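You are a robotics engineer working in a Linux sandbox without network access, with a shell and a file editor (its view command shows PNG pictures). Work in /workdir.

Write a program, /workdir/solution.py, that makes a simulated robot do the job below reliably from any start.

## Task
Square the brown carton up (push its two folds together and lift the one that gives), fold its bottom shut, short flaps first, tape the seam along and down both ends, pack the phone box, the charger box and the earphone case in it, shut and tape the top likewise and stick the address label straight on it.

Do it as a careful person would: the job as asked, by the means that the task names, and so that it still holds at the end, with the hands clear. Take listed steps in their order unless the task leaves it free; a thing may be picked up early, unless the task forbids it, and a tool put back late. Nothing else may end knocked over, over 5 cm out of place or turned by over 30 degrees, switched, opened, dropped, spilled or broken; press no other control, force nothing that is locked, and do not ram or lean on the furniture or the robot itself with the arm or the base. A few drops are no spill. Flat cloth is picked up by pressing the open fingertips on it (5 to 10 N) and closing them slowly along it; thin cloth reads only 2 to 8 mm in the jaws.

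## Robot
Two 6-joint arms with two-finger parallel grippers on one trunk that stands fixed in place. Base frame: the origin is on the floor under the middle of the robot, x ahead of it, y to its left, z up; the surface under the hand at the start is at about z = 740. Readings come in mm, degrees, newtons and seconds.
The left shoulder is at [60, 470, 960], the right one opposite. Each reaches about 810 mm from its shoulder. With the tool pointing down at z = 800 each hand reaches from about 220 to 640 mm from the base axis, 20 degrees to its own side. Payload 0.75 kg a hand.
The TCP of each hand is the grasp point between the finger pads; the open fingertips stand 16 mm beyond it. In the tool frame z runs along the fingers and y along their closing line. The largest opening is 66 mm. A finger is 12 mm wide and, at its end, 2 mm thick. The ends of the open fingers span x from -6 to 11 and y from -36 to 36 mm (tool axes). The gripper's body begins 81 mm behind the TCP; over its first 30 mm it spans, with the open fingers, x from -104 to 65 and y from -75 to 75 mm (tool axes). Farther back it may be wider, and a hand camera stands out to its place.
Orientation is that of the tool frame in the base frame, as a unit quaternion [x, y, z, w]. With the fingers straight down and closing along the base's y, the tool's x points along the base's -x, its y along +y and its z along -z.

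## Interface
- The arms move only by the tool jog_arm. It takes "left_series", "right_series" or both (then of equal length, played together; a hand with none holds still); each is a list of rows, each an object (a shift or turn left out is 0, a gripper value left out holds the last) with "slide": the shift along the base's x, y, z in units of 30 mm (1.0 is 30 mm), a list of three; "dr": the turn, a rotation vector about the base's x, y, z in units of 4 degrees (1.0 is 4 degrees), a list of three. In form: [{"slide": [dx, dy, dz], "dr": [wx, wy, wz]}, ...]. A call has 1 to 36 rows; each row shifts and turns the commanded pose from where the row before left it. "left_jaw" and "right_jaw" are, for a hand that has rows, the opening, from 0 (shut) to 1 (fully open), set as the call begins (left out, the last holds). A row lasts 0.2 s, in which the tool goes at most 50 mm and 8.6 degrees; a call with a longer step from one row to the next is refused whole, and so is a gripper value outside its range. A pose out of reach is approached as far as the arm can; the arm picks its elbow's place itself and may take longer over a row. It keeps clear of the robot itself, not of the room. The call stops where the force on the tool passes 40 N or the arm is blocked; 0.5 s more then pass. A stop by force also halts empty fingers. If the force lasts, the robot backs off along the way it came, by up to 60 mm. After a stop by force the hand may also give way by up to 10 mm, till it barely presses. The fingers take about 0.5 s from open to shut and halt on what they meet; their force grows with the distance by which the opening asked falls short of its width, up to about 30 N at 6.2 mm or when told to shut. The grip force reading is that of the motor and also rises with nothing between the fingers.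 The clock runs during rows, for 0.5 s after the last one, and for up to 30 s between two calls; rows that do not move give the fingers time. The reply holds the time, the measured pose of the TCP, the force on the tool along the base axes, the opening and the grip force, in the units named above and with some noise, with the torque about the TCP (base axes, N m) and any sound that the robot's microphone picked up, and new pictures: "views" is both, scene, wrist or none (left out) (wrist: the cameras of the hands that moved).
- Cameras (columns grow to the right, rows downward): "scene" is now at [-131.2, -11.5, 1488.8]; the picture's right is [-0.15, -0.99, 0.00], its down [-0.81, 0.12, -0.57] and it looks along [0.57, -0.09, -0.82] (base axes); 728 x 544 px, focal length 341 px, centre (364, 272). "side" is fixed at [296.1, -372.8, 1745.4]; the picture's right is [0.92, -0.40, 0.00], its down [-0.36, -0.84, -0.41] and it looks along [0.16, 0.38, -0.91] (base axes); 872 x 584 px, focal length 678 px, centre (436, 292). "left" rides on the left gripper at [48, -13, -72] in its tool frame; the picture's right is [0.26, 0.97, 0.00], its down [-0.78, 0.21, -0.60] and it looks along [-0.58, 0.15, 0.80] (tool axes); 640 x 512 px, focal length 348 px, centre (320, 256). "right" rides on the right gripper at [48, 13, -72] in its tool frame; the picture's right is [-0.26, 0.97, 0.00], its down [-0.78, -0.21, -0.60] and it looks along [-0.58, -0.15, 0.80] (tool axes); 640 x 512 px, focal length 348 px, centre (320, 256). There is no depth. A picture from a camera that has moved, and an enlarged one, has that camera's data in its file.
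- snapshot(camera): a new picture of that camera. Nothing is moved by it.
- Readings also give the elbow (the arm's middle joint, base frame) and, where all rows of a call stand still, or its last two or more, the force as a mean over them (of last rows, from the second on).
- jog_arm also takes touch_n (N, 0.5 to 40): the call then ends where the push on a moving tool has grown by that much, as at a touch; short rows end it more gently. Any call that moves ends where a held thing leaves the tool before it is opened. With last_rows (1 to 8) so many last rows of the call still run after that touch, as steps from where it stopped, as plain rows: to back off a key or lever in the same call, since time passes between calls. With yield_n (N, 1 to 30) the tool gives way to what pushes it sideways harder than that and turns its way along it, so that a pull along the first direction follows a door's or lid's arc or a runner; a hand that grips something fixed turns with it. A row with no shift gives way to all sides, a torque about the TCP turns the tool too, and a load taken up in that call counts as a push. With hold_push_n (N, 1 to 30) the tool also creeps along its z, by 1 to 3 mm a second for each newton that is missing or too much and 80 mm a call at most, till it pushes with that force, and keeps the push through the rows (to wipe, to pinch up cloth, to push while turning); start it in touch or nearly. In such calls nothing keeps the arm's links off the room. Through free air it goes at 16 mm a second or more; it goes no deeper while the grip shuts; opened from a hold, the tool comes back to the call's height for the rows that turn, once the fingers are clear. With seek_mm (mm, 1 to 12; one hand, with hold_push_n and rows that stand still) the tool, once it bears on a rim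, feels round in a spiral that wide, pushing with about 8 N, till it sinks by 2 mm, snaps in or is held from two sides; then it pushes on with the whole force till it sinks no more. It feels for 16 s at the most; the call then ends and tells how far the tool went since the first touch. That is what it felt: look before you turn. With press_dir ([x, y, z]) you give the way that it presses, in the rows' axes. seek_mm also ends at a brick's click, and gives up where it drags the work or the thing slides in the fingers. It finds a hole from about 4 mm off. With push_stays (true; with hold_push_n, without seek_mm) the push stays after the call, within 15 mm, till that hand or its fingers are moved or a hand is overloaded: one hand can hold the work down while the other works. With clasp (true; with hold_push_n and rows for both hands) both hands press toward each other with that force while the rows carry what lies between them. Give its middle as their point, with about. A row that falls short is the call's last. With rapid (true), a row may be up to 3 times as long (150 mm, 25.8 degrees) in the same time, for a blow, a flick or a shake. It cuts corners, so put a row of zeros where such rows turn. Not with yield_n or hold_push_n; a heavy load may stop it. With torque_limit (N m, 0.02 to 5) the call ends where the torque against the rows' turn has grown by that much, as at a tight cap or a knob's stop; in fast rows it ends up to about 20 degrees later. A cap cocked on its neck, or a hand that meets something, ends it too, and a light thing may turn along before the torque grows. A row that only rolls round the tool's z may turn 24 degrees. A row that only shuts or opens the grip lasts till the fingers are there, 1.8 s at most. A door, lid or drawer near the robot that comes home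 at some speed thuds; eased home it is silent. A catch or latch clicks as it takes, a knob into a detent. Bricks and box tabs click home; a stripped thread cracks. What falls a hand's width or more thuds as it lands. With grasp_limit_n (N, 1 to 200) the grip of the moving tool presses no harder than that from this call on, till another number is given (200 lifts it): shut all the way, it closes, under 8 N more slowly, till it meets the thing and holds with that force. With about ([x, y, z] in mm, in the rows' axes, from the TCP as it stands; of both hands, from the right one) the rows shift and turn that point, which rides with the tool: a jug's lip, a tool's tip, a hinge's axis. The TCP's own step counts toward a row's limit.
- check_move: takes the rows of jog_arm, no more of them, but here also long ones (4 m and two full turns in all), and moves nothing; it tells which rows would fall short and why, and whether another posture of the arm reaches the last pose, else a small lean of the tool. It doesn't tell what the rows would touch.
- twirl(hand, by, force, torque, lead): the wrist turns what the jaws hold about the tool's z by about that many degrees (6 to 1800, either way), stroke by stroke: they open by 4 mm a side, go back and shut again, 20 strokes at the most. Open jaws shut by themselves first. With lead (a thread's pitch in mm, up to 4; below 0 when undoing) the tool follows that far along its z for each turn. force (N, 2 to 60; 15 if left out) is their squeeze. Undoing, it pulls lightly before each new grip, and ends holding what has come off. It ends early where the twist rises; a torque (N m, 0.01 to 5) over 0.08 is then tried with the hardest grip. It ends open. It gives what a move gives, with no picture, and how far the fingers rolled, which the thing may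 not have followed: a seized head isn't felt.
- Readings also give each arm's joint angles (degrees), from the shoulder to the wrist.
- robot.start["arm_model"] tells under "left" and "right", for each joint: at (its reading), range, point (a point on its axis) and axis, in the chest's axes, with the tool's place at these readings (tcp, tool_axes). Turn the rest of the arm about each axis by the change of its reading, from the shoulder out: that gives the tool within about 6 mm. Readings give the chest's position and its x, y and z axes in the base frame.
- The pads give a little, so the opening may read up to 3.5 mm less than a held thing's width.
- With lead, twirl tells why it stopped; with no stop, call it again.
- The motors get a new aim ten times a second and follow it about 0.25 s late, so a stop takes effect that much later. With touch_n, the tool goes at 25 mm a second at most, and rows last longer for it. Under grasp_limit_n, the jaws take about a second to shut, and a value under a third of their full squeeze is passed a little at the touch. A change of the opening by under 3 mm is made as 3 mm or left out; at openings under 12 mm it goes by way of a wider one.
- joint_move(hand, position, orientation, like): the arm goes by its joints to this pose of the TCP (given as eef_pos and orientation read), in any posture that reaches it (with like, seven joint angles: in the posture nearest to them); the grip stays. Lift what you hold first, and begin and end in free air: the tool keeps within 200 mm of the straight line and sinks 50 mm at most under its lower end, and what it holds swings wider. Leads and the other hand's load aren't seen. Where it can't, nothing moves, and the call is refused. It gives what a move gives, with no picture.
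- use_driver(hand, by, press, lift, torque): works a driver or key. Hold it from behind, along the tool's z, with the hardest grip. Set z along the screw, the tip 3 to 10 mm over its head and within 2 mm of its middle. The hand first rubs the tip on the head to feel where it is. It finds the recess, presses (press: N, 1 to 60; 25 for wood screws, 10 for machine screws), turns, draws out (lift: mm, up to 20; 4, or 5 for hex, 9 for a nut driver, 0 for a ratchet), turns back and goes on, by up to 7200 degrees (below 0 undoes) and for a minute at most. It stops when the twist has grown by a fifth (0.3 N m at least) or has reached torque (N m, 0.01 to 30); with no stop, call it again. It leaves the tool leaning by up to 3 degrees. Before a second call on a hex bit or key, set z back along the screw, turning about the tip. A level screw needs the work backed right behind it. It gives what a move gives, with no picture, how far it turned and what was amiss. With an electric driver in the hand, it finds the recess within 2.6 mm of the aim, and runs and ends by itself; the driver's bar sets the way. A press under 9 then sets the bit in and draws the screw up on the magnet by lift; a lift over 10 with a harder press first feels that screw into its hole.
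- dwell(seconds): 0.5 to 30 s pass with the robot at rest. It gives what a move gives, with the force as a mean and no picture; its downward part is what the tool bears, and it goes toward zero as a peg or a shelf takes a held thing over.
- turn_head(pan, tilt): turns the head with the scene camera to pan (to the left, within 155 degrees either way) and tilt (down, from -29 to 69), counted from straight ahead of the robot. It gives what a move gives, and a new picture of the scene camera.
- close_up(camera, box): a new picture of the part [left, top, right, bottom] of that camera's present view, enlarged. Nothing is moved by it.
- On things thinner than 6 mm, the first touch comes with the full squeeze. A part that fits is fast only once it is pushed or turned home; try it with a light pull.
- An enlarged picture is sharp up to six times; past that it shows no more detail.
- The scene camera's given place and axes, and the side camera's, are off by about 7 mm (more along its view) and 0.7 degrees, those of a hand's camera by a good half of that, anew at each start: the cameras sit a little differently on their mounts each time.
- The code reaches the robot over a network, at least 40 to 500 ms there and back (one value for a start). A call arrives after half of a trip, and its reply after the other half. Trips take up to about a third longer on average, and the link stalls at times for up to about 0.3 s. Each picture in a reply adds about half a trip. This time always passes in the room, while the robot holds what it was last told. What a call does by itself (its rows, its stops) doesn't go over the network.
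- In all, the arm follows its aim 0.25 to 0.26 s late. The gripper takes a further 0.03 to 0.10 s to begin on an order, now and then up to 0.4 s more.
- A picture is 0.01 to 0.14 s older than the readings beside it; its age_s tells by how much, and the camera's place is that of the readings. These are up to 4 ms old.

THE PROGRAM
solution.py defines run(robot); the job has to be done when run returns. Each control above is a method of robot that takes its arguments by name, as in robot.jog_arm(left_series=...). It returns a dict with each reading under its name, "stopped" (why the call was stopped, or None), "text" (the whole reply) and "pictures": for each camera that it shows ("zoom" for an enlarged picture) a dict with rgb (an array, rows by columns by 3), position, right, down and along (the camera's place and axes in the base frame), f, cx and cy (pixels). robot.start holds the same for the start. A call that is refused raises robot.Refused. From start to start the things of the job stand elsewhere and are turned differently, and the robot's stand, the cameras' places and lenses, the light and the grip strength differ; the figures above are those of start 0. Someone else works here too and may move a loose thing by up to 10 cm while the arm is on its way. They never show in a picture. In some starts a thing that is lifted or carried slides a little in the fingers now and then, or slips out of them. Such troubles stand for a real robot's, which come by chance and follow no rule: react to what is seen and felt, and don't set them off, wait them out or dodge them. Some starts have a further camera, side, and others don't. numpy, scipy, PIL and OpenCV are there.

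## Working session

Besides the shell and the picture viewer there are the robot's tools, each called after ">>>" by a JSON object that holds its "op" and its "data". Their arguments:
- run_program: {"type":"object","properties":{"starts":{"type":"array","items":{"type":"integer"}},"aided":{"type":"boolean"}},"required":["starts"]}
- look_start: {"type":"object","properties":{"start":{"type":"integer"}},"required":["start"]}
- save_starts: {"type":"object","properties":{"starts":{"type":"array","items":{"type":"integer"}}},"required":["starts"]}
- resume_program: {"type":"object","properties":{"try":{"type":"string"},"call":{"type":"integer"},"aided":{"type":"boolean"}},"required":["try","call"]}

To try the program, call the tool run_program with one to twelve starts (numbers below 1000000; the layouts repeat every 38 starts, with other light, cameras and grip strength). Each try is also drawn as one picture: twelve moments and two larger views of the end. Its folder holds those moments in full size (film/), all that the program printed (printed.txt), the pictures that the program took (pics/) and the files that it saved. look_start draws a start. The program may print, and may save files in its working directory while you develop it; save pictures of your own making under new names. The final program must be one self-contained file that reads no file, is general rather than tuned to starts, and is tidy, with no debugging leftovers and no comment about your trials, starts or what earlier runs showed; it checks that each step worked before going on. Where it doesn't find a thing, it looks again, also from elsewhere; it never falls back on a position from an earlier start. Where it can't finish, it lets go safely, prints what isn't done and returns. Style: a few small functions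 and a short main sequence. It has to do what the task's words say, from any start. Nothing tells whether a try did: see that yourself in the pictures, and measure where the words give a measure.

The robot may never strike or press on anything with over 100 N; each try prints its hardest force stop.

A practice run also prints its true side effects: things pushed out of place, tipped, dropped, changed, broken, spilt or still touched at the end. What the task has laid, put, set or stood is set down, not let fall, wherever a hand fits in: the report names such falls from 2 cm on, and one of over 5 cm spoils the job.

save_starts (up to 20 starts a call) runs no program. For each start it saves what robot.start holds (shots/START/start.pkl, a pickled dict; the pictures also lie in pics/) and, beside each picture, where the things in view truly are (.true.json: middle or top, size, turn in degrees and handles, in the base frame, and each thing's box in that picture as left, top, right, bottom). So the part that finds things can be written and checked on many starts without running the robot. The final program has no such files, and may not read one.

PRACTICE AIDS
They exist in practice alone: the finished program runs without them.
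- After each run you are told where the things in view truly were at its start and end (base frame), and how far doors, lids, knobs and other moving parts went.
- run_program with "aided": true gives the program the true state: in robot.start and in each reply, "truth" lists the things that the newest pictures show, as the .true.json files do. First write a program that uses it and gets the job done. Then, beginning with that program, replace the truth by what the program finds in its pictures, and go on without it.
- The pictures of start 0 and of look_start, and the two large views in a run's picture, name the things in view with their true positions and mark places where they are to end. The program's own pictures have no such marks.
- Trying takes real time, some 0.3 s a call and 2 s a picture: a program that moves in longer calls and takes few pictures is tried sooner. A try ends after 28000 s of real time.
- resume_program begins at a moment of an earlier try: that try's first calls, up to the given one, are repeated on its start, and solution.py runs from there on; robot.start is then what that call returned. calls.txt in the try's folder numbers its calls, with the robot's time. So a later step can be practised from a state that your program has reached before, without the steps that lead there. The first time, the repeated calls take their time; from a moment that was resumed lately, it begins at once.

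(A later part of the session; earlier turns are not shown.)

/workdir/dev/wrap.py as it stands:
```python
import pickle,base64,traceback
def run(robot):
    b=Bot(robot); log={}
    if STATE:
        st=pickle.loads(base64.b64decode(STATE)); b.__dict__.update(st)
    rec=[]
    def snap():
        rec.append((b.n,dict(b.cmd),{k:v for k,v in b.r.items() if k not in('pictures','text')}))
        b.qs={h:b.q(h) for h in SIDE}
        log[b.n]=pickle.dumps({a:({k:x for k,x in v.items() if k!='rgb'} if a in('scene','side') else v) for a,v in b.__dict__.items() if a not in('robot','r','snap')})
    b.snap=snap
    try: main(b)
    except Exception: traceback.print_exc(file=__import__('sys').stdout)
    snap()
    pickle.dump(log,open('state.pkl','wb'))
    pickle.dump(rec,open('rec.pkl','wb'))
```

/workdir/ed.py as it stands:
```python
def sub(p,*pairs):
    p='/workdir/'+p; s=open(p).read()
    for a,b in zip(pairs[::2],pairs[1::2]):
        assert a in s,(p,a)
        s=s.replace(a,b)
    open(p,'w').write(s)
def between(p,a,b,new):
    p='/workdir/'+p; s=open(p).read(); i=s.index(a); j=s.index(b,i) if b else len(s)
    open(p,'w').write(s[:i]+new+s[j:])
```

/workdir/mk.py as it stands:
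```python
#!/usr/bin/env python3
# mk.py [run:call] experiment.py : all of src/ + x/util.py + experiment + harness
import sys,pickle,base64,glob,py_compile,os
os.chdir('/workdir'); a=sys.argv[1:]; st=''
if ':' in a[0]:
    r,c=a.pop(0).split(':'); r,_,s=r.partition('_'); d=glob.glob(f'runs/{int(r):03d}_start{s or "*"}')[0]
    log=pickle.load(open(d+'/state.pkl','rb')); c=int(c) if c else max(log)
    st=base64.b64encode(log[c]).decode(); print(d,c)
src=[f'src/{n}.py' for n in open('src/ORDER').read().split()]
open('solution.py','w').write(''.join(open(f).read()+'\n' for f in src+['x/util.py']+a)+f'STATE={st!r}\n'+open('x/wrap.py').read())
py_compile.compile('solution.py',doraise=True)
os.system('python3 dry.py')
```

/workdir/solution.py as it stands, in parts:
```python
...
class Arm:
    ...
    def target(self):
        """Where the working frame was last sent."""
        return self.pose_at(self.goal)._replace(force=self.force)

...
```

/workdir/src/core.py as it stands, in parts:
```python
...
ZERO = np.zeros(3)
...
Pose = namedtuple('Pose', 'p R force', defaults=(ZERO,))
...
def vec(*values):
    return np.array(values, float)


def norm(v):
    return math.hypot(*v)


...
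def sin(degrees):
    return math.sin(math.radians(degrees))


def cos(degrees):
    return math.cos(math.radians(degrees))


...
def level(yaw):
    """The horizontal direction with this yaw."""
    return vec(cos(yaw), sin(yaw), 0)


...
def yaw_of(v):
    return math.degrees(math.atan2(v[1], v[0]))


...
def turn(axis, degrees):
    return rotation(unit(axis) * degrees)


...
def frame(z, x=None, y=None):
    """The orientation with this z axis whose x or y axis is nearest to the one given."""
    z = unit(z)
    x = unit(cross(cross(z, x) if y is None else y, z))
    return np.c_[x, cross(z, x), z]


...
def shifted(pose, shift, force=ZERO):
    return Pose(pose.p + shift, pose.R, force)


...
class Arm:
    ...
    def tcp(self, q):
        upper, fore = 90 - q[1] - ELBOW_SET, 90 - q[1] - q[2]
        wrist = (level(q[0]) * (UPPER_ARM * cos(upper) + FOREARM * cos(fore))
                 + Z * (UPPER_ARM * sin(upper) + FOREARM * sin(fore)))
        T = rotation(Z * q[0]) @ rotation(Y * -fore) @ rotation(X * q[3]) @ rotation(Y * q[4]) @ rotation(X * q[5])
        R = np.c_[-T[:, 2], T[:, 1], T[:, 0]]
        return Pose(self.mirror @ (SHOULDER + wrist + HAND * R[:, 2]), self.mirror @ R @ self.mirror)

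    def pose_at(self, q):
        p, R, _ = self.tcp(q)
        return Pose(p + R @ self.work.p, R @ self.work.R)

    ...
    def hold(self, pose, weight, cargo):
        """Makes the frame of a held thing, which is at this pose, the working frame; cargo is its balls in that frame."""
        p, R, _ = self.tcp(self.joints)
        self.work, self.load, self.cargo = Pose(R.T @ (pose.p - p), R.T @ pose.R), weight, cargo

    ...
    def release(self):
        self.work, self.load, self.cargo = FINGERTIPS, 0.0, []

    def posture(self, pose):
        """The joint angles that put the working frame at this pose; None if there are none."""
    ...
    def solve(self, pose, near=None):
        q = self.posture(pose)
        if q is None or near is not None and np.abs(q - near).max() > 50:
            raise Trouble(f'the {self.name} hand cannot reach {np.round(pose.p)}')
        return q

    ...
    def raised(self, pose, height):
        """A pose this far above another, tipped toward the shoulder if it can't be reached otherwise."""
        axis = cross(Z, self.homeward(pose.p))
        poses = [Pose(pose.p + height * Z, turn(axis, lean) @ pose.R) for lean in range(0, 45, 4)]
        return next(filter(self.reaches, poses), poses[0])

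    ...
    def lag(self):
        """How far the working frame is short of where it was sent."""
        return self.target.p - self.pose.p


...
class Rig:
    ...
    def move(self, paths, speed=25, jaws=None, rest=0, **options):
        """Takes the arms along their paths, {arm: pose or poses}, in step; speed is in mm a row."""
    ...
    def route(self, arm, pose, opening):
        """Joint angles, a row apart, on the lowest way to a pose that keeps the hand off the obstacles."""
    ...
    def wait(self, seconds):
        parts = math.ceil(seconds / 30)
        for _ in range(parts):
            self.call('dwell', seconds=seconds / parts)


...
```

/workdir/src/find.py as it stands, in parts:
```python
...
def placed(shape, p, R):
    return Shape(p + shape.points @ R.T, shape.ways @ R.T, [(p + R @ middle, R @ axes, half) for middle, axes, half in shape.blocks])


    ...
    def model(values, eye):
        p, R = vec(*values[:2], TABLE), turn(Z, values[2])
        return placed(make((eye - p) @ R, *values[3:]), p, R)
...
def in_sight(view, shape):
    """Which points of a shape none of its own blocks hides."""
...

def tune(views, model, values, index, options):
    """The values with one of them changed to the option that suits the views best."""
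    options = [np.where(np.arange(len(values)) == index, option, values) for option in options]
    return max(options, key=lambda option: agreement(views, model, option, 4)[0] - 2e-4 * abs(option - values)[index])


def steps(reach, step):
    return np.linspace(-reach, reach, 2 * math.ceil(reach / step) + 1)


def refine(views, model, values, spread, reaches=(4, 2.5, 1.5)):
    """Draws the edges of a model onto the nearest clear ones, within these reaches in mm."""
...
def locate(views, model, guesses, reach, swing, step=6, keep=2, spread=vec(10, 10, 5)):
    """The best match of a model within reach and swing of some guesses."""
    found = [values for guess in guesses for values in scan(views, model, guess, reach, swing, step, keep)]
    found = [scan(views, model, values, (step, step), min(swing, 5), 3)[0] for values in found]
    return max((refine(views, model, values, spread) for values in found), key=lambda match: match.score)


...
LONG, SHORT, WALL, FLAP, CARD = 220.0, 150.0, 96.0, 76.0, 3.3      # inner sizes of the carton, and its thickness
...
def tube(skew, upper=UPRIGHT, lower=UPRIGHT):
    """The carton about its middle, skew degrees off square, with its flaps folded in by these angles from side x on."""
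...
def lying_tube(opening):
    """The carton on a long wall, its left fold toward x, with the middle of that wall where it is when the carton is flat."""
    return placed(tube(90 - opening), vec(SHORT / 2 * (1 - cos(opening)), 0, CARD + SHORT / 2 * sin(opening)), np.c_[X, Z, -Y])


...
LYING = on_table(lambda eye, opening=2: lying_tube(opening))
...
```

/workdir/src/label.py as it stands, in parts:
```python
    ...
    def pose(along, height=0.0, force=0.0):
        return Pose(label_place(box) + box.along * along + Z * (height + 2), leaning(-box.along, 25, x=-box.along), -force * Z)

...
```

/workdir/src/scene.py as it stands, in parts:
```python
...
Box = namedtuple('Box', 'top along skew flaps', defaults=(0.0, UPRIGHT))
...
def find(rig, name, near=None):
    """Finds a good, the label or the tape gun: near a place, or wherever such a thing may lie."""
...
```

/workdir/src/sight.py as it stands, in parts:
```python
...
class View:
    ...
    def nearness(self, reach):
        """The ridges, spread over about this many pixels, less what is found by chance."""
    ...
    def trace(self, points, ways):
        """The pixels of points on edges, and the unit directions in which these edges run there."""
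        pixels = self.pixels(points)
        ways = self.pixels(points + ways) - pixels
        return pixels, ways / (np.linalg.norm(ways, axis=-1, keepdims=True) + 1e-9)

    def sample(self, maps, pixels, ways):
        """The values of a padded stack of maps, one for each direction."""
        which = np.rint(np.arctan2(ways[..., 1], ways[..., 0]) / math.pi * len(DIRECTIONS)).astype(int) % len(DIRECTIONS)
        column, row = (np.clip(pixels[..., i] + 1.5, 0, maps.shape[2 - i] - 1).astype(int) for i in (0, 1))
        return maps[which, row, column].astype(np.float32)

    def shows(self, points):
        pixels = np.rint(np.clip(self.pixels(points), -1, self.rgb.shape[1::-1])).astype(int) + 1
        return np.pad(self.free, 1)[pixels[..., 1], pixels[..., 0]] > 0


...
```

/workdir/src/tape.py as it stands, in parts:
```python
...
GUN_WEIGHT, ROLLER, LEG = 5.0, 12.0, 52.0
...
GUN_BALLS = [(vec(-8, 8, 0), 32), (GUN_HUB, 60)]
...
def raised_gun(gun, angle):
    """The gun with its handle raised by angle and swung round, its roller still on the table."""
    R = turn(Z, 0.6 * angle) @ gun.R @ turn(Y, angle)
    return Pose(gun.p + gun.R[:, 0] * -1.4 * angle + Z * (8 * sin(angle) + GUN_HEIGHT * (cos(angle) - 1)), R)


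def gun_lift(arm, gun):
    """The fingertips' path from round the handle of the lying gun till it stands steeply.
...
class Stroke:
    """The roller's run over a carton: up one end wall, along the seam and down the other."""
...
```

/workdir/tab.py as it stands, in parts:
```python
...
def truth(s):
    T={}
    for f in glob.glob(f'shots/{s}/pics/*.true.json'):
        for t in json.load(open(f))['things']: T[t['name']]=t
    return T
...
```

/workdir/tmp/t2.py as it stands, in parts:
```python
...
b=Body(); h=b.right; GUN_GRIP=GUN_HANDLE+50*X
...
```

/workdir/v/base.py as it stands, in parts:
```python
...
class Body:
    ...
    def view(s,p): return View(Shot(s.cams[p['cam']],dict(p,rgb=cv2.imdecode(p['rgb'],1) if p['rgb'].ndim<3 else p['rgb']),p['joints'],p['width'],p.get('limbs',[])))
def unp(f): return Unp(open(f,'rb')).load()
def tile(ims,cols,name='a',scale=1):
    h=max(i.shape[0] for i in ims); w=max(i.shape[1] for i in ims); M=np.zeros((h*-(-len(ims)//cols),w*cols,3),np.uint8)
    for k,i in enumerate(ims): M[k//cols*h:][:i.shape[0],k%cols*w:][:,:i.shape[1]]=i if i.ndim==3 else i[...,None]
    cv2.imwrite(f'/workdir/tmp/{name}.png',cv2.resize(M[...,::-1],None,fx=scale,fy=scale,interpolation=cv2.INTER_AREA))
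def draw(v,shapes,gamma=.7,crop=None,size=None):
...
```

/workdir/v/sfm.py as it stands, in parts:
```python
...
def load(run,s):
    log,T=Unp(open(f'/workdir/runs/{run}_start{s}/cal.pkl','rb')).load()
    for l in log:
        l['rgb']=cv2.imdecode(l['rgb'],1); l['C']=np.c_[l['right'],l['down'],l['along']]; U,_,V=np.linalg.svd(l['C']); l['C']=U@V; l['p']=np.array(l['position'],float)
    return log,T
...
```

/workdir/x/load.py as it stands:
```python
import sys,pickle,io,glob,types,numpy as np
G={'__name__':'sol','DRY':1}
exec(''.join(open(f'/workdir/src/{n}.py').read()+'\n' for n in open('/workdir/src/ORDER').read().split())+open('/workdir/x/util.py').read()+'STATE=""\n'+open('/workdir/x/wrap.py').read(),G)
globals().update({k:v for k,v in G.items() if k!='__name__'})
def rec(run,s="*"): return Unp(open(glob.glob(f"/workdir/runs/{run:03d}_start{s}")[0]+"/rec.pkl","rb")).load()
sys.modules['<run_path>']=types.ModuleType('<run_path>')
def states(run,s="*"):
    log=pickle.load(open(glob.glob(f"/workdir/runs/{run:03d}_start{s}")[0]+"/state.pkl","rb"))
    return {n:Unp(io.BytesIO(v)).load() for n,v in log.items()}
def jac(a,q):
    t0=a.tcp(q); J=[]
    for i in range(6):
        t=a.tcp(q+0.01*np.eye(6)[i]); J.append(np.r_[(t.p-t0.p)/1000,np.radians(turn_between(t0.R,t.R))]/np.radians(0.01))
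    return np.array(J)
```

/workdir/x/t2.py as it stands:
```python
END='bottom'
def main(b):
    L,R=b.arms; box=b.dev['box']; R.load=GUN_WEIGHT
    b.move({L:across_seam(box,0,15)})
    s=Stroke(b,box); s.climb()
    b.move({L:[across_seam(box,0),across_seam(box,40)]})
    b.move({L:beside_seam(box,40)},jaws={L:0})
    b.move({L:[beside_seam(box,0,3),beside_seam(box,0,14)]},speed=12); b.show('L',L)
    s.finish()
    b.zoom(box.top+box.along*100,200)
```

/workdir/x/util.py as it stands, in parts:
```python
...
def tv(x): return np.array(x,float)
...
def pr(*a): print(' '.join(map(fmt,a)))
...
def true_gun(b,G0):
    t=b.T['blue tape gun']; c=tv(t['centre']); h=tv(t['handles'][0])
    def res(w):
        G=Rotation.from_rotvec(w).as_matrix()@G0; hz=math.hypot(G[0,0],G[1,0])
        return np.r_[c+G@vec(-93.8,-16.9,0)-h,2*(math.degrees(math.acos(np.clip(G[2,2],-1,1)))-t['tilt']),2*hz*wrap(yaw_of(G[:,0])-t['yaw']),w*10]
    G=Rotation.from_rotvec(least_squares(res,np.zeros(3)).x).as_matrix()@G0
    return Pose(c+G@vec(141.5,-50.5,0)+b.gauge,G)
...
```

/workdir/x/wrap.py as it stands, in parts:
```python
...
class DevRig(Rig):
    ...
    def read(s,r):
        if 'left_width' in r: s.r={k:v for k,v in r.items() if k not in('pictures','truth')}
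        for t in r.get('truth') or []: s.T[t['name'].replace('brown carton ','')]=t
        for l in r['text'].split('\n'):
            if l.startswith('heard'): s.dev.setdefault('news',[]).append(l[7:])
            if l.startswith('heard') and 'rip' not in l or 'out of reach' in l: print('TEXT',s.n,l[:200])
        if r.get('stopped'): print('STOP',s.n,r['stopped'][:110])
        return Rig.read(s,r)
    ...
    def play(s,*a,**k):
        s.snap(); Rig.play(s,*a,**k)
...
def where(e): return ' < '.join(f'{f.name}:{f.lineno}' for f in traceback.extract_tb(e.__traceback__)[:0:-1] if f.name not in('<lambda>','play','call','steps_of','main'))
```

View /workdir/tmp/a.png

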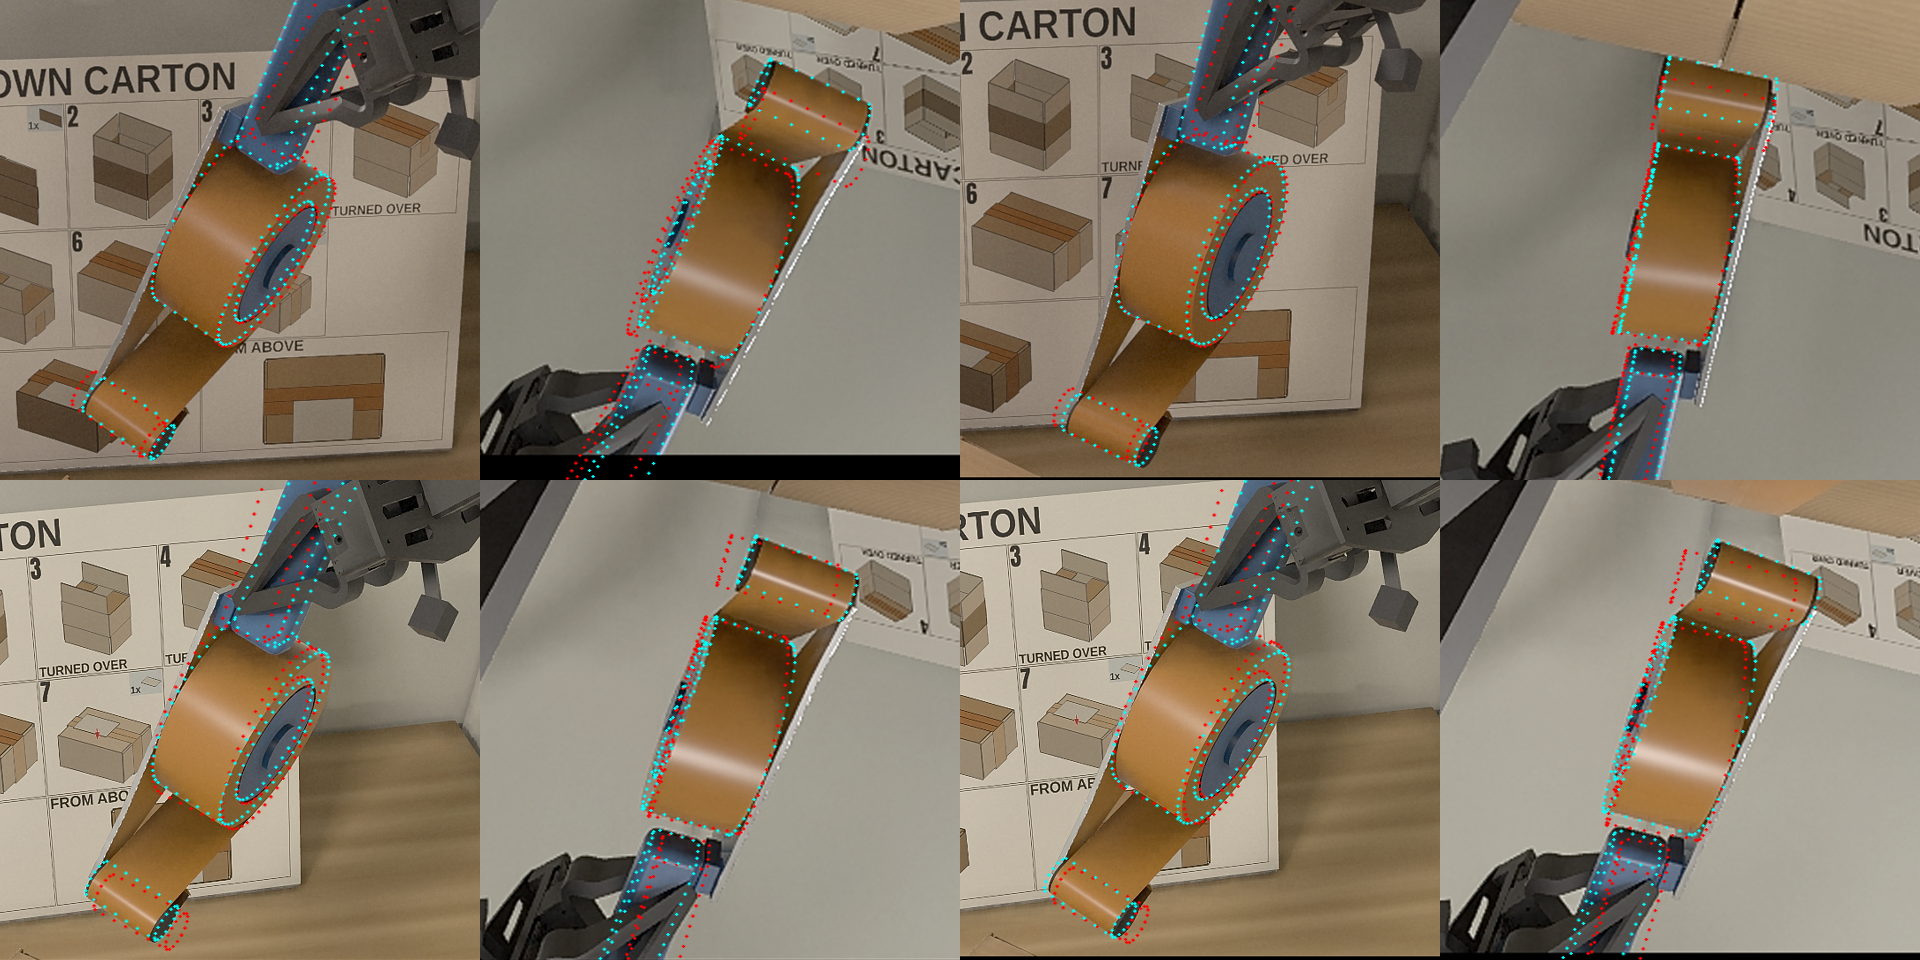

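```bash
cd /workdir && cat tmp/t2.py; cat > x/g5.py <<'E'
def rel(b,tag):
    if 'DRY' in globals(): return
    h=b.right; p,R,_=h.tcp(h.joints); g=true_gun(b,R@frame(X*sin(42)-Z*cos(42),y=-Y).T); z=g.R.T@R[:,2]
    pr(b.n,tag,'eff',yaw_of((-z[2],z[0])),'incl',math.degrees(math.asin(-g.R[2,0])),'side',math.degrees(math.asin(g.R[2,2])),'tcp',g.R.T@(p-g.p),'roller',g.p,'lag',h.lag())
def main(b):
    hand=b.right
    if 'DRY' in globals(): return
    gun=b.scene.gun; grip,*path=gun_lift(hand,gun); b.scene.gun=None; rel(b,'grip')
    for p in path: b.move({hand:p},speed=10); rel(b,'lift')
    hand.hold(shifted(raised_gun(gun, 70), -hand.lag()), GUN_WEIGHT, GUN_BALLS)
    b.move({hand: hand.raised(hand.target, 60)}); rel(b,'up')
    r=b.route(hand,Stroke(b,b.scene.box,9).pose(-146,32,-12),22)
    for part in np.array_split(np.array(r),5): b.play({hand:[(q,ZERO) for q in part]}); rel(b,'swing')
E
./mk.py 121_4:206 x/g5.py
```

```text
exec(open('/workdir/v/base.py').read())
b=Body(); h=b.right; GUN_GRIP=GUN_HANDLE+50*X
def setup(eff):
    gun=Pose(vec(500,-450,769),np.eye(3)); R=frame(X*sin(eff)-Z*cos(eff),y=-Y); p=gun.p+GUN_GRIP-3*Z
    h.work=Pose(R.T@(gun.p-p),R.T@gun.R)
for eff in (15,22,30,38,45,53,60):
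  setup(eff); row=[]
  for x,z,yaw in((372,912,137),(363,838,147),(403,912,137),(395,838,147)):
    s=Stroke(b,Box(vec(x,-106,z),level(yaw)),9); out=[]
    for st in[(-146,32,-12),(-150,15,-24),(-152,-52,-40),(-125,-52,-46),(-125,10,-35),(-70,12,-11),(-45,12,0),(0,12,10),(50,12,25),(125,12,42),(130,-18,53),(125,-52,53),(125,-52,32),(151,-52,32),(149,0,30),(130,38,18)]:
        q=h.posture(s.pose(*st)); out.append(vec(0,0,0,0,0,0) if q is None else q)
    out=np.array(out); row.append([out[:,2].min(),out[:,4].min(),abs(out[:,3]).max(),abs(out[:,5]).max()])
  pr(eff,*row)
dry 25 ok 206
runs/121_start4 206
```

>>> {"op": "resume_program", "data": {"try": "121_start4", "call": 206, "aided": true}}

```text
start 4: the program ran to its end; ended at 503 s after 0 calls; force stops 0; side effects: post carton back bottom is still touched; post carton front bottom is still touched; post gun is still touched; picture: runs/122_start4/film.png
truly, at the start (base frame, mm): brown carton middle [435.0, -110.0, 742.0], turned -86.0 degrees; phone box middle [349.0, 200.0, 757.0], turned -137.0 degrees; brown carton inside top [393.0, -113.0, 818.0], turned -86.0 degrees; charger box middle [480.0, 216.0, 757.0], turned -115.0 degrees; earphone case middle [480.0, 74.0, 752.0], turned 12.0 degrees; address label middle [616.0, 122.0, 815.0], turned -87.0 degrees; brown carton left bottom flap middle [351.0, -81.0, 748.0], turned to 0.0 degrees (shut 90.0, open 0.0); white test lead middle [430.0, 389.0, 742.0]; brown carton front bottom flap middle [349.0, -116.0, 742.0], turned to 0.0 degrees (shut 90.0, open 0.0); yellow test lead middle [325.0, 386.0, 743.0]; brown carton left wall middle [433.0, -75.0, 748.0], turned to 2.0 degrees (shut 90.0, open 0.0); brown carton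 back bottom flap middle [360.0, -266.0, 751.0], turned to 0.0 degrees (shut 90.0, open 0.0); label feeder middle [642.0, 123.0, 777.0], turned -87.0 degrees; brown carton left top flap middle [515.0, -69.0, 748.0], turned to 0.0 degrees (shut 90.0, open 0.0); brown carton back wall middle [446.0, -259.0, 751.0], turned to 178.0 degrees (shut 90.0, open 0.0); brown carton front top flap middle [521.0, -103.0, 742.0], turned to 0.0 degrees (shut 90.0, open 0.0)
truly, at the end (base frame, mm): brown carton middle [431.0, -53.0, 864.0], turned 134.0 degrees; phone box middle [349.0, 200.0, 757.0], turned -137.0 degrees; brown carton inside top [376.0, -106.0, 906.0], turned 134.0 degrees; charger box middle [480.0, 216.0, 757.0], turned -115.0 degrees; earphone case middle [476.0, 78.0, 752.0], turned 91.0 degrees; address label middle [616.0, 122.0, 815.0], turned -87.0 degrees; brown carton right bottom flap middle [321.0, -52.0, 905.0], turned to 95.1 degrees (shut 90.0, open 0.0); blue tape gun middle [482.0, -460.0, 769.0], turned 10.0 degrees; brown carton back bottom flap middle [344.0, -128.0, 912.0], turned to 90.4 degrees (shut 90.0, open 0.0); brown carton right wall middle [295.0, -24.0, 864.0], turned to 87.4 degrees (shut 90.0, open 0.0); brown carton front bottom flap middle [404.0, -79.0, 912.0], turned to 90.3 degrees (shut 90.0, open 0.0); brown carton back wall middle [316.0, -155.0, 864.0], turned to 92.6 degrees (shut 90.0, open 0.0); brown carton left bottom flap middle [426.0, -156.0, 907.0], turned to 91.2 degrees (shut 90.0, open 0.0); brown carton right top flap middle [296.0, -24.0, 781.0], turned to -0.0 degrees (shut 90.0, open 0.0); brown carton front top flap middle [431.0, -52.0, 778.0], turned to -0.9 degrees (shut 90.0, open 0.0); brown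 carton back top flap middle [317.0, -154.0, 778.0], turned to 2.1 degrees (shut 90.0, open 0.0)
truly, parts that move: brown carton left bottom flap turns from 90 (shut) to 0 (open) degrees: 0 at the start, 0 to 150.2 on the way, 91.2 at the end; brown carton front bottom flap turns from 90 (shut) to 0 (open) degrees: 0 at the start, -4.1 to 90.4 on the way, 90.3 at the end; brown carton left wall turns from 90 (shut) to 0 (open) degrees: 2 at the start, 2 to 135 on the way, 87.4 at the end; brown carton back bottom flap turns from 90 (shut) to 0 (open) degrees: 0 at the start, -19.2 to 90.4 on the way, 90.4 at the end; brown carton left top flap turns from 90 (shut) to 0 (open) degrees: 0 at the start, 0 to 0 on the way, 0 at the end; brown carton back wall turns from 90 (shut) to 0 (open) degrees: 178 at the start, 45 to 178 on the way, 92.6 at the end; brown carton front top flap turns from 90 (shut) to 0 (open) degrees: 0 at the start, -0.9 to 1.7 on the way, -0.9 at the end; brown carton back top flap turns from 90 (shut) to 0 (open) degrees: 0 at the start, -0.7 to 2.1 on the way, 2.1 at the end
FAIL 206 AttributeError("'NoneType' object has no attribute 'R'") raised_gun:1576 < fingertips:1586 < gun_lift:1591
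  206 end l [341 -60 919] lag [-3 -1 -1] [0 -1 23] 66 r [453 -482 752] lag [-1 -1 0] [-4 1 4] 22
```

```bash
cd /workdir && python3 - <<'E'
from ed import *
sub('x/g5.py',"gun=b.scene.gun; grip","gun=true_gun(b,np.eye(3)); grip")
E
./mk.py 121_4:206 x/g5.py; python3 tmp/t2.py
```

```text
dry 25 ok 206
runs/121_start4 206
15 [97 9 120 117] [88 21 162 175] [93 6 142 132] [77 22 150 165]
22 [91 12 94 77] [82 9 154 167] [87 9 93 77] [71 11 133 147]
30 [83 22 82 66] [75 5 94 86] [80 21 82 63] [63 7 98 87]
38 [74 33 72 57] [67 17 82 71] [71 34 73 52] [52 18 84 70]
45 [64 44 66 50] [58 28 73 60] [62 44 67 45] [39 29 75 58]
53 [51 56 61 43] [45 40 65 51] [49 57 61 38] [0 0 67 50]
60 [36 66 59 38] [0 0 59 46] [33 68 59 32] [0 0 60 45]
```

>>> {"op": "resume_program", "data": {"try": "121_start4", "call": 206, "aided": true}}

```text
start 4: the program ran to its end; ended at 527 s after 13 calls; force stops 0; side effects: post carton back bottom is still touched; post carton front bottom is still touched; post gun is still touched; picture: runs/123_start4/film.png
truly, at the start (base frame, mm): brown carton middle [435.0, -110.0, 742.0], turned -86.0 degrees; phone box middle [349.0, 200.0, 757.0], turned -137.0 degrees; brown carton inside top [393.0, -113.0, 818.0], turned -86.0 degrees; charger box middle [480.0, 216.0, 757.0], turned -115.0 degrees; earphone case middle [480.0, 74.0, 752.0], turned 12.0 degrees; address label middle [616.0, 122.0, 815.0], turned -87.0 degrees; brown carton left bottom flap middle [351.0, -81.0, 748.0], turned to 0.0 degrees (shut 90.0, open 0.0); white test lead middle [430.0, 389.0, 742.0]; brown carton front bottom flap middle [349.0, -116.0, 742.0], turned to 0.0 degrees (shut 90.0, open 0.0); yellow test lead middle [325.0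, 386.0, 743.0]; brown carton left wall middle [433.0, -75.0, 748.0], turned to 2.0 degrees (shut 90.0, open 0.0); brown carton back bottom flap middle [360.0, -266.0, 751.0], turned to 0.0 degrees (shut 90.0, open 0.0); label feeder middle [642.0, 123.0, 777.0], turned -87.0 degrees; brown carton left top flap middle [515.0, -69.0, 748.0], turned to 0.0 degrees (shut 90.0, open 0.0); brown carton back wall middle [446.0, -259.0, 751.0], turned to 178.0 degrees (shut 90.0, open 0.0); brown carton front top flap middle [521.0, -103.0, 742.0], turned to 0.0 degrees (shut 90.0, open 0.0)
truly, at the end (base frame, mm): brown carton middle [431.0, -53.0, 864.0], turned 134.0 degrees; phone box middle [349.0, 200.0, 757.0], turned -137.0 degrees; brown carton inside top [376.0, -106.0, 906.0], turned 134.0 degrees; charger box middle [480.0, 216.0, 757.0], turned -115.0 degrees; earphone case middle [476.0, 78.0, 752.0], turned 91.0 degrees; address label middle [616.0, 122.0, 815.0], turned -87.0 degrees; brown carton right bottom flap middle [321.0, -52.0, 905.0], turned to 95.1 degrees (shut 90.0, open 0.0); blue tape gun middle [538.0, -256.0, 1079.0], turned 91.0 degrees; brown carton back bottom flap middle [344.0, -129.0, 912.0], turned to 90.4 degrees (shut 90.0, open 0.0); brown carton right wall middle [295.0, -24.0, 864.0], turned to 87.4 degrees (shut 90.0, open 0.0); brown carton front bottom flap middle [404.0, -79.0, 912.0], turned to 90.3 degrees (shut 90.0, open 0.0); brown carton back wall middle [316.0, -155.0, 864.0], turned to 92.6 degrees (shut 90.0, open 0.0); brown carton left bottom flap middle [426.0, -156.0, 907.0], turned to 91.2 degrees (shut 90.0, open 0.0); brown carton right top flap middle [296.0, -24.0, 781.0], turned to -0.0 degrees (shut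 90.0, open 0.0); brown carton front top flap middle [431.0, -52.0, 778.0], turned to -0.9 degrees (shut 90.0, open 0.0); brown carton back top flap middle [317.0, -154.0, 778.0], turned to 2.1 degrees (shut 90.0, open 0.0)
truly, parts that move: brown carton left bottom flap turns from 90 (shut) to 0 (open) degrees: 0 at the start, 0 to 91.2 on the way, 91.2 at the end; brown carton front bottom flap turns from 90 (shut) to 0 (open) degrees: 0 at the start, 0 to 90.3 on the way, 90.3 at the end; brown carton left wall turns from 90 (shut) to 0 (open) degrees: 2 at the start, 2 to 2 on the way, 2 at the end; brown carton back bottom flap turns from 90 (shut) to 0 (open) degrees: 0 at the start, 0 to 90.4 on the way, 90.4 at the end; brown carton left top flap turns from 90 (shut) to 0 (open) degrees: 0 at the start, 0 to 0 on the way, 0 at the end; brown carton back wall turns from 90 (shut) to 0 (open) degrees: 178 at the start, 92.6 to 178 on the way, 92.6 at the end; brown carton front top flap turns from 90 (shut) to 0 (open) degrees: 0 at the start, -0.9 to 0 on the way, -0.9 at the end; brown carton right bottom flap turns from 90 (shut) to 0 (open) degrees: 95.1 at the start, 95.1 to 95.1 on the way, 95.1 at the end
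206 grip eff 34 incl 0 side 90 tcp [-185 33 -3] roller [632 -484 769] lag [-1 -1 0]
207 lift eff 40 incl 9 side 81 tcp [-186 34 -4] roller [616 -489 771] lag [3 0 4]
208 lift eff 40 incl 19 side 71 tcp [-186 33 -4] roller [602 -489 770] lag [4 -1 4]
209 lift eff 41 incl 30 side 60 tcp [-187 33 -4] roller [587 -492 766] lag [4 0 4]
210 lift eff 41 incl 40 side 50 tcp [-186 33 -3] roller [573 -495 766] lag [4 1 2]
211 lift eff 42 incl 51 side 39 tcp [-186 33 -4] roller [561 -500 763] lag [2 0 1]
212 lift eff 42 incl 61 side 29 tcp [-187 33 -3] roller [546 -502 760] lag [3 0 1]
213 lift eff 43 incl 71 side 19 tcp [-187 32 -4] roller [534 -505 756] lag [2 0 1]
214 up eff 43 incl 72 side 18 tcp [-187 32 -4] roller [533 -510 816] lag [0 5 1]
215 swing eff 49 incl 69 side 21 tcp [-188 33 -6] roller [528 -446 895] lag [-4 1 1]
216 swing eff 52 incl 55 side 34 tcp [-189 32 -7] roller [490 -296 944] lag [-5 -2 -3]
217 swing eff 52 incl 61 side 16 tcp [-190 34 -6] roller [467 -224 991] lag [-4 -5 -5]
218 swing eff 52 incl 72 side -12 tcp [-189 34 -6] roller [501 -180 1035] lag [-2 -7 -8]
219 swing eff 52 incl 72 side -12 tcp [-189 34 -6] roller [503 -178 955] lag [-4 -8 -8]
```

```bash
cd /workdir && cat > x/g6.py <<'E'
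exec_=0
def rel(b,tag):
    if 'DRY' in globals(): return
    h=b.right; p,R,_=h.tcp(h.joints); g=true_gun(b,R@frame(X*sin(42)-Z*cos(42),y=-Y).T); z=g.R.T@R[:,2]
    pr(b.n,tag,'eff',yaw_of((-z[2],z[0])),'incl',math.degrees(math.asin(-g.R[2,0])),'side',math.degrees(math.asin(g.R[2,2])),'tcp',g.R.T@(p-g.p),'roller',g.p,'F',b.r['right_grip_force'],b.r['right_width'])
def main(b):
    hand=b.right
    if 'DRY' in globals(): return
    rel(b,'up'); b.wait(10); rel(b,'waited')
    r=np.array([hand.goal]+b.route(hand,Stroke(b,b.scene.box,9).pose(-146,32,-12),22)); print(len(r))
    r=np.array([np.interp(np.arange(0,len(r)-1,1/3),np.arange(len(r)),c) for c in r.T]).T
    for part in np.array_split(r,6): b.play({hand:[(q,ZERO) for q in part]}); rel(b,'swing')
E
./mk.py 123_4:214 x/g6.py
```

```text
dry 25 ok 214
runs/123_start4 214
```

>>> {"op": "resume_program", "data": {"try": "123_start4", "call": 214, "aided": true}}

```text
start 4: the program ran to its end; ended at 546 s after 7 calls; force stops 0; side effects: post carton back bottom is still touched; post carton front bottom is still touched; post gun is still touched; picture: runs/124_start4/film.png
truly, at the start (base frame, mm): brown carton middle [435.0, -110.0, 742.0], turned -86.0 degrees; phone box middle [349.0, 200.0, 757.0], turned -137.0 degrees; brown carton inside top [393.0, -113.0, 818.0], turned -86.0 degrees; charger box middle [480.0, 216.0, 757.0], turned -115.0 degrees; earphone case middle [480.0, 74.0, 752.0], turned 12.0 degrees; address label middle [616.0, 122.0, 815.0], turned -87.0 degrees; brown carton left bottom flap middle [351.0, -81.0, 748.0], turned to 0.0 degrees (shut 90.0, open 0.0); white test lead middle [430.0, 389.0, 742.0]; brown carton front bottom flap middle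 [349.0, -116.0, 742.0], turned to 0.0 degrees (shut 90.0, open 0.0); yellow test lead middle [325.0, 386.0, 743.0]; brown carton left wall middle [433.0, -75.0, 748.0], turned to 2.0 degrees (shut 90.0, open 0.0); brown carton back bottom flap middle [360.0, -266.0, 751.0], turned to 0.0 degrees (shut 90.0, open 0.0); label feeder middle [642.0, 123.0, 777.0], turned -87.0 degrees; brown carton left top flap middle [515.0, -69.0, 748.0], turned to 0.0 degrees (shut 90.0, open 0.0); brown carton back wall middle [446.0, -259.0, 751.0], turned to 178.0 degrees (shut 90.0, open 0.0); brown carton front top flap middle [521.0, -103.0, 742.0], turned to 0.0 degrees (shut 90.0, open 0.0)
truly, at the end (base frame, mm): brown carton middle [431.0, -53.0, 864.0], turned 134.0 degrees; phone box middle [349.0, 200.0, 757.0], turned -137.0 degrees; brown carton inside top [376.0, -106.0, 906.0], turned 134.0 degrees; charger box middle [480.0, 216.0, 757.0], turned -115.0 degrees; earphone case middle [476.0, 78.0, 752.0], turned 91.0 degrees; address label middle [616.0, 122.0, 815.0], turned -87.0 degrees; brown carton right bottom flap middle [321.0, -52.0, 905.0], turned to 95.1 degrees (shut 90.0, open 0.0); blue tape gun middle [537.0, -255.0, 1084.0], turned 91.0 degrees; brown carton back bottom flap middle [344.0, -129.0, 912.0], turned to 90.4 degrees (shut 90.0, open 0.0); brown carton right wall middle [295.0, -24.0, 864.0], turned to 87.4 degrees (shut 90.0, open 0.0); brown carton front bottom flap middle [404.0, -79.0, 912.0], turned to 90.3 degrees (shut 90.0, open 0.0); brown carton back wall middle [316.0, -155.0, 864.0], turned to 92.6 degrees (shut 90.0, open 0.0); brown carton left bottom flap middle [426.0, -156.0, 907.0], turned to 91.2 degrees (shut 90.0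, open 0.0); brown carton right top flap middle [296.0, -24.0, 781.0], turned to -0.0 degrees (shut 90.0, open 0.0); brown carton front top flap middle [431.0, -52.0, 778.0], turned to -0.9 degrees (shut 90.0, open 0.0); brown carton back top flap middle [317.0, -154.0, 778.0], turned to 2.1 degrees (shut 90.0, open 0.0)
truly, parts that move: brown carton left bottom flap turns from 90 (shut) to 0 (open) degrees: 0 at the start, 0 to 91.2 on the way, 91.2 at the end; brown carton front bottom flap turns from 90 (shut) to 0 (open) degrees: 0 at the start, 0 to 90.3 on the way, 90.3 at the end; brown carton left wall turns from 90 (shut) to 0 (open) degrees: 2 at the start, 2 to 2 on the way, 2 at the end; brown carton back bottom flap turns from 90 (shut) to 0 (open) degrees: 0 at the start, 0 to 90.4 on the way, 90.4 at the end; brown carton left top flap turns from 90 (shut) to 0 (open) degrees: 0 at the start, 0 to 0 on the way, 0 at the end; brown carton back wall turns from 90 (shut) to 0 (open) degrees: 178 at the start, 92.6 to 178 on the way, 92.6 at the end; brown carton front top flap turns from 90 (shut) to 0 (open) degrees: 0 at the start, -0.9 to 0 on the way, -0.9 at the end; brown carton right bottom flap turns from 90 (shut) to 0 (open) degrees: 95.1 at the start, 95.1 to 95.1 on the way, 95.1 at the end
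214 up eff 43 incl 72 side 18 tcp [-187 32 -4] roller [533 -510 816] F 25 22
215 waited eff 42 incl 71 side 19 tcp [-188 33 -4] roller [537 -507 821] F 25 22
29
216 swing eff 43 incl 70 side 20 tcp [-187 33 -3] roller [535 -494 896] F 25 22
217 swing eff 48 incl 56 side 34 tcp [-189 33 -6] roller [511 -351 923] F 25 22
218 swing eff 51 incl 54 side 33 tcp [-189 33 -7] roller [478 -270 959] F 25 22
219 swing eff 52 incl 63 side 14 tcp [-189 33 -6] roller [470 -222 992] F 25 22
220 swing eff 52 incl 73 side -12 tcp [-190 34 -6] roller [501 -182 1032] F 25 22
221 swing eff 52 incl 72 side -12 tcp [-189 34 -6] roller [503 -177 960] F 25 22
```

```bash
cd /workdir && cat > tmp/t4.py <<'E'
exec(open('/workdir/v/base.py').read())
sys.path.insert(0,'/workdir'); from tab import truth
b=Body(); h=b.right
for n in (4,12,19,0,8,35):
    T={k.replace('brown carton ',''):v for k,v in truth(n).items()}
    if 'blue tape gun' not in T: continue
    g=T['blue tape gun']; G=turn(Z,g['yaw']); gun=Pose(tv(g['centre'])+G@vec(141.5,-50.5,0),G)
    h.release(); path=gun_lift(h,gun); h.joints=h.solve(path[-1]); h.hold(raised_gun(gun,70),5,[])
    a=h.raised(h.pose,60)
    for z in (912,838):
        e=Stroke(b,Box(vec(372,-106,z),level(137)),9).pose(-146,32,-12)
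        qa,qe=h.solve(h.raised(a,40)),h.solve(h.raised(e,40))
        if z==912: pr(n,gun.p,g['yaw'],qa,qe,'joint sides',[math.degrees(math.asin(h.pose_at(qa+(qe-qa)*s).R[2,2])) for s in np.linspace(0,1,9)],[yaw_of(h.pose_at(qa+(qe-qa)*s).R[:,2]) for s in np.linspace(0,1,9)])
        y0=yaw_of(a.R[:,2]); Q=[]
        for s in np.linspace(0,1,9):
            R=turn(Z,y0+(227-y0)*s)@turn(Y,90-20*(1-s)); p=a.p+(e.p-a.p)*s+40*Z
            q=h.posture(Pose(p,R)); Q.append('x' if q is None else q[2:])
        pr('   ',z,*Q)
E
python3 tmp/t4.py
```

```text
35 [669 -617 769] -6 [-10 29 58 -21 108 131] [13 9 72 36 64 -34] joint sides [22 32 41 47 46 38 25 12 0] [37 58 83 113 146 174 -165 -148 -133]
    912 [45 -22 117 127] [56 -29 108 110] [65 -33 98 96] [73 -35 88 82] [80 -35 77 68] [85 -30 65 51] [87 -19 56 28] [85 1 51 -1] [78 22 57 -31]
    838 [45 -22 117 127] [58 -28 106 111] [69 -33 95 98] [79 -35 83 85] [87 -36 71 72] [93 -33 58 56] [97 -22 46 33] [98 1 39 -1] [93 28 44 -38]
```

```bash
cd /workdir && sed -n '1060,1068p' runs/121_start8/solution.py; tail -5 runs/121_start8/calls.txt | cut -c1-300; python3 - <<'E'
exec(open('/workdir/x/load.py').read())
S=states(121,8)
for n in sorted(S)[-6:]:
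    s=S[n]; r=s['r']; pr(n,*[x for a in s['arms'] for x in (a.name[0],a.pose.p,a.target.p,a.joints,r[a.name+'_wrist_force'])])
E
```

```text
def drag_flat(rig, paths):
    """Slides the flat carton along under the fingertips."""
    rig.swing({arm: arm.raised(path[0], 100) for arm, path in paths.items()}, jaws={arm: 0 for arm in paths})
    rig.move({arm: shifted(path[0], 12 * Z) for arm, path in paths.items()})
    rig.move({arm: shifted(path[0], ZERO, -5 * Z) for arm, path in paths.items()}, speed=8)
    rig.move({arm: [shifted(b, ZERO, 1.6 * (b.p - a.p) / max(norm(b.p - a.p), 4) - 5 * Z) for a, b in zip(path, path[1:])]
              for arm, path in paths.items()}, speed=12)
    rig.move({arm: [path[-1], arm.raised(path[-1], 100)] for arm, path in paths.items()})
138 258.8 s close_up
139 267.0 s jog_arm
140 268.5 s jog_arm
141 269.6 s jog_arm
142 271.1 s jog_arm
137 l [281 522 1066] [280 520 1060] [-13 -26 111 0 94 -13] [4 0 1] r [281 -521 1058] [280 -520 1060] [-13 -25 112 0 93 -13] [6 -1 2]
138 l [281 522 1066] [280 520 1060] [-13 -26 111 0 94 -13] [4 0 1] r [281 -521 1058] [280 -520 1060] [-13 -25 112 0 93 -13] [6 -1 2]
139 l [382 -44 850] [386 -44 852] [58 49 50 0 69 0] [-10 13 0] r [400 -377 845] [399 -379 852] [15 4 127 0 36 0] [1 0 3]
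140 l [385 -45 765] [386 -44 764] [58 56 54 0 58 0] [2 -2 3] r [399 -378 758] [399 -379 764] [15 18 130 0 20 1] [-1 -1 3]
141 l [385 -43 754] [386 -44 752] [58 57 54 0 57 0] [-4 5 18] r [400 -378 752] [399 -379 752] [15 19 131 0 18 1] [-8 -2 32]
142 l [379 -42 762] [379 -42 762] [58 54 59 0 54 1] [-9 14 3] r [403 -377 751] [403 -377 751] [15 20 129 -1 19 1] [2 1 1]
```

View /workdir/runs/121_start8/film.png

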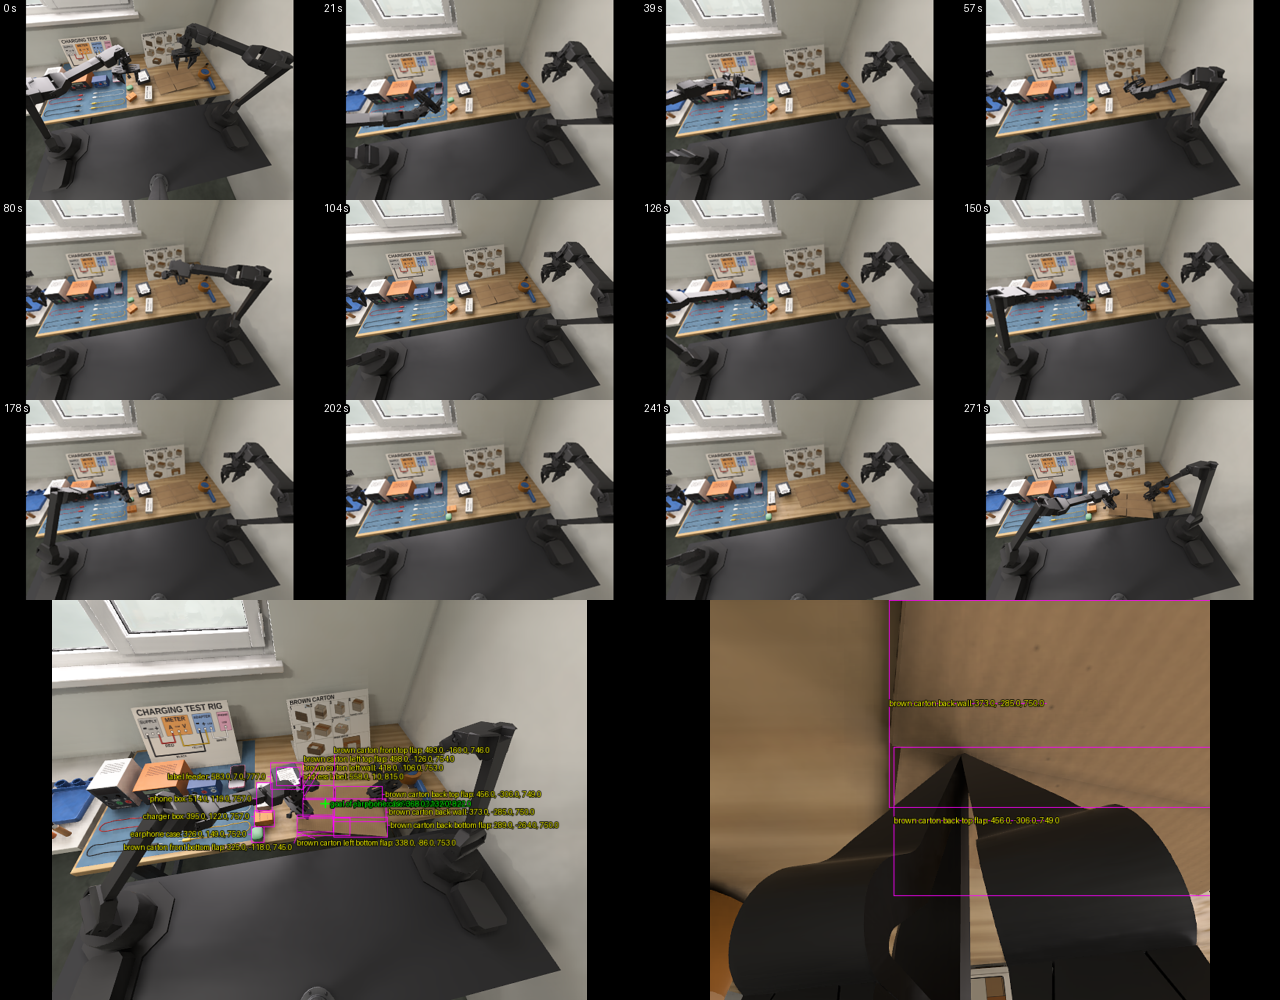

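```bash
cd /workdir && cat > tmp/ff.py <<'E'
exec(open('/workdir/x/load.py').read())
import re
for d in sorted(glob.glob(f'/workdir/runs/{int(sys.argv[1]):03d}_start*')):
    s=d.split('start')[-1]; S=states(int(sys.argv[1]),s); out=[]
    marks=[(int(m[1]),m[2]) for m in re.finditer(r'== (\d+) (\w+)',open(d+'/log.txt').read())]; last=None
    for n in sorted(S):
        st=S[n]
        for a in st['arms']:
            F=vec(*st['r'][a.name+'_wrist_force'])
            if norm(F)>float(sys.argv[2]):
                key=([m for c,m in marks if c<n] or ['?'])[-1][:6],a.name[0],tuple(np.round(a.force))
                if key==last: out[-1][1]=max(out[-1][1],round(norm(F)))
                else: out.append([f'{n} {key[0]} {key[1]} ff{norm(a.force):.0f} q3={a.joints[2]:.0f}',round(norm(F))])
                last=key
    print(s,'; '.join(f'{a}: {b}' for a,b in out))
E
python3 tmp/ff.py 121 26
```

```text
12 214 seal_b l ff15 q3=89: 30; 344 seal_b r ff9 q3=44: 28; 345 seal_b r ff9 q3=57: 26; 370 seal_b l ff15 q3=90: 30
19 218 seal_b l ff15 q3=86: 32
28 117 square r ff0 q3=127: 26
35 132 square r ff0 q3=127: 32
4 240 seal_b l ff15 q3=66: 27
8 141 line_f r ff5 q3=131: 33
```

```bash
cd /workdir && python3 - <<'E'
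from ed import *
between('src/find.py','def tune(','def steps(','''def evidence(view, shape):
    """How much of a shape's edges a view bears out, less how much it does not; edges that coincide there count once."""
    chosen = np.intersect1d(in_sight(view, shape), np.flatnonzero(view.shows(shape.points)))
    scale = view.f / norm(shape.points.mean(0) - view.p)
    pixels, ways = map(np.float32, view.trace(shape.points[chosen], shape.ways[chosen]))
    along, across = (axes @ pixels.T - (axes * pixels).sum(1)[:, None] for axes in (ways, ways[:, ::-1] * np.float32((1, -1))))
    overlap = np.exp(-np.minimum((along ** 2 / 64 + across ** 2 / 16) / scale ** 2 + 4 - 4 * (ways @ ways.T) ** 2, 20)).sum(1)
    return ((view.sample(view.nearness(4 * scale), pixels, ways) - 0.27) / overlap).sum()


def tune(views, model, values, index, options):
    """The values with one of them changed to the option that suits the views best; in doubt, it stays about as it is."""
    def merit(option):
        return sum(evidence(view, model(option, view.p)) for view in views) + 2 * math.exp(-((option - values)[index] / 14) ** 2)

    return max((np.where(np.arange(len(values)) == index, option, values) for option in options), key=merit)


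''')
sub('src/find.py','''    """The carton on a long wall, its left fold toward x, with the middle of that wall where it is when the carton is flat."""
    return placed(tube(90 - opening), vec(SHORT / 2 * (1 - cos(opening)), 0, CARD + SHORT / 2 * sin(opening)), np.c_[X, Z, -Y])''',
'''    """The carton on a long wall, its left fold toward x, with the middle of its upper wall over the origin."""
    return placed(tube(90 - opening), vec(SHORT / 2 * cos(opening), 0, CARD + SHORT / 2 * sin(opening)), np.c_[X, Z, -Y])''')
E
cat > v/tb.py <<'E'
exec(open('/workdir/v/base.py').read())
ims=[]
for f in sorted(glob.glob('/workdir/runs/*/v*_tube.pkl')):
    d=unp(f); b=Body(d['errors']); vs=[b.view(p) for p in d['views']]; T=d['T']; c=T['brown carton']; a=level(c['yaw']+180); th=T['left wall']['now']
    true=vec(*(tv(c['centre'])+d['gauge']-a*150*cos(th))[:2],yaw_of(a),th); flat=d['args'][0]; t=time.time()
    guesses=[vec(*(flat.centre+flat.along*(75-150*cos(o)))[:2],yaw_of(flat.along),o) for o in (2,30,55,85)]
    m=locate(vs,LYING,guesses,(45,70),16,8,1,vec(10,10,5,8))
    v=tune(vs,LYING,m.values,3,np.arange(2,110,3)); m2=refine(vs,LYING,v,vec(10,10,5,8)); m3=refine(vs,LYING,true,vec(10,10,5,8))
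    pr(f.split('/')[-2],true,*[x for k in(m,m2,m3) for x in(k.values-true,k.score*100)],time.time()-t)
    ims.append(draw(vs[0],[(LYING,m2.values)],crop=(vec(*true[:2],820),230),size=450))
tile(ims[-6:],3)
E
python3 v/tb.py
```

```text
107_start0 [394 -94 91 88] [-6 -1 -1 -1] 31 [-6 -1 -1 -1] 32 [-4 0 -1 0] 31 3
121_start12 [394 -118 92 84] [-3 0 -1 0] 40 [-3 -1 -1 0] 40 [-2 -1 -1 0] 38 3
121_start19 [424 -118 92 84] [-4 0 0 0] 40 [-4 0 -1 0] 40 [-3 0 0 0] 38 2
121_start28 [384 -108 90 84] [0 1 1 0] 32 [0 1 0 0] 33 [0 1 0 0] 33 2
121_start35 [396 -126 90 84] [2 -1 1 0] 41 [2 -1 1 0] 41 [2 0 1 0] 35 3
121_start4 [388 -93 89 84] [1 -1 0 0] 36 [1 -1 0 0] 36 [1 -1 0 0] 35 3
```

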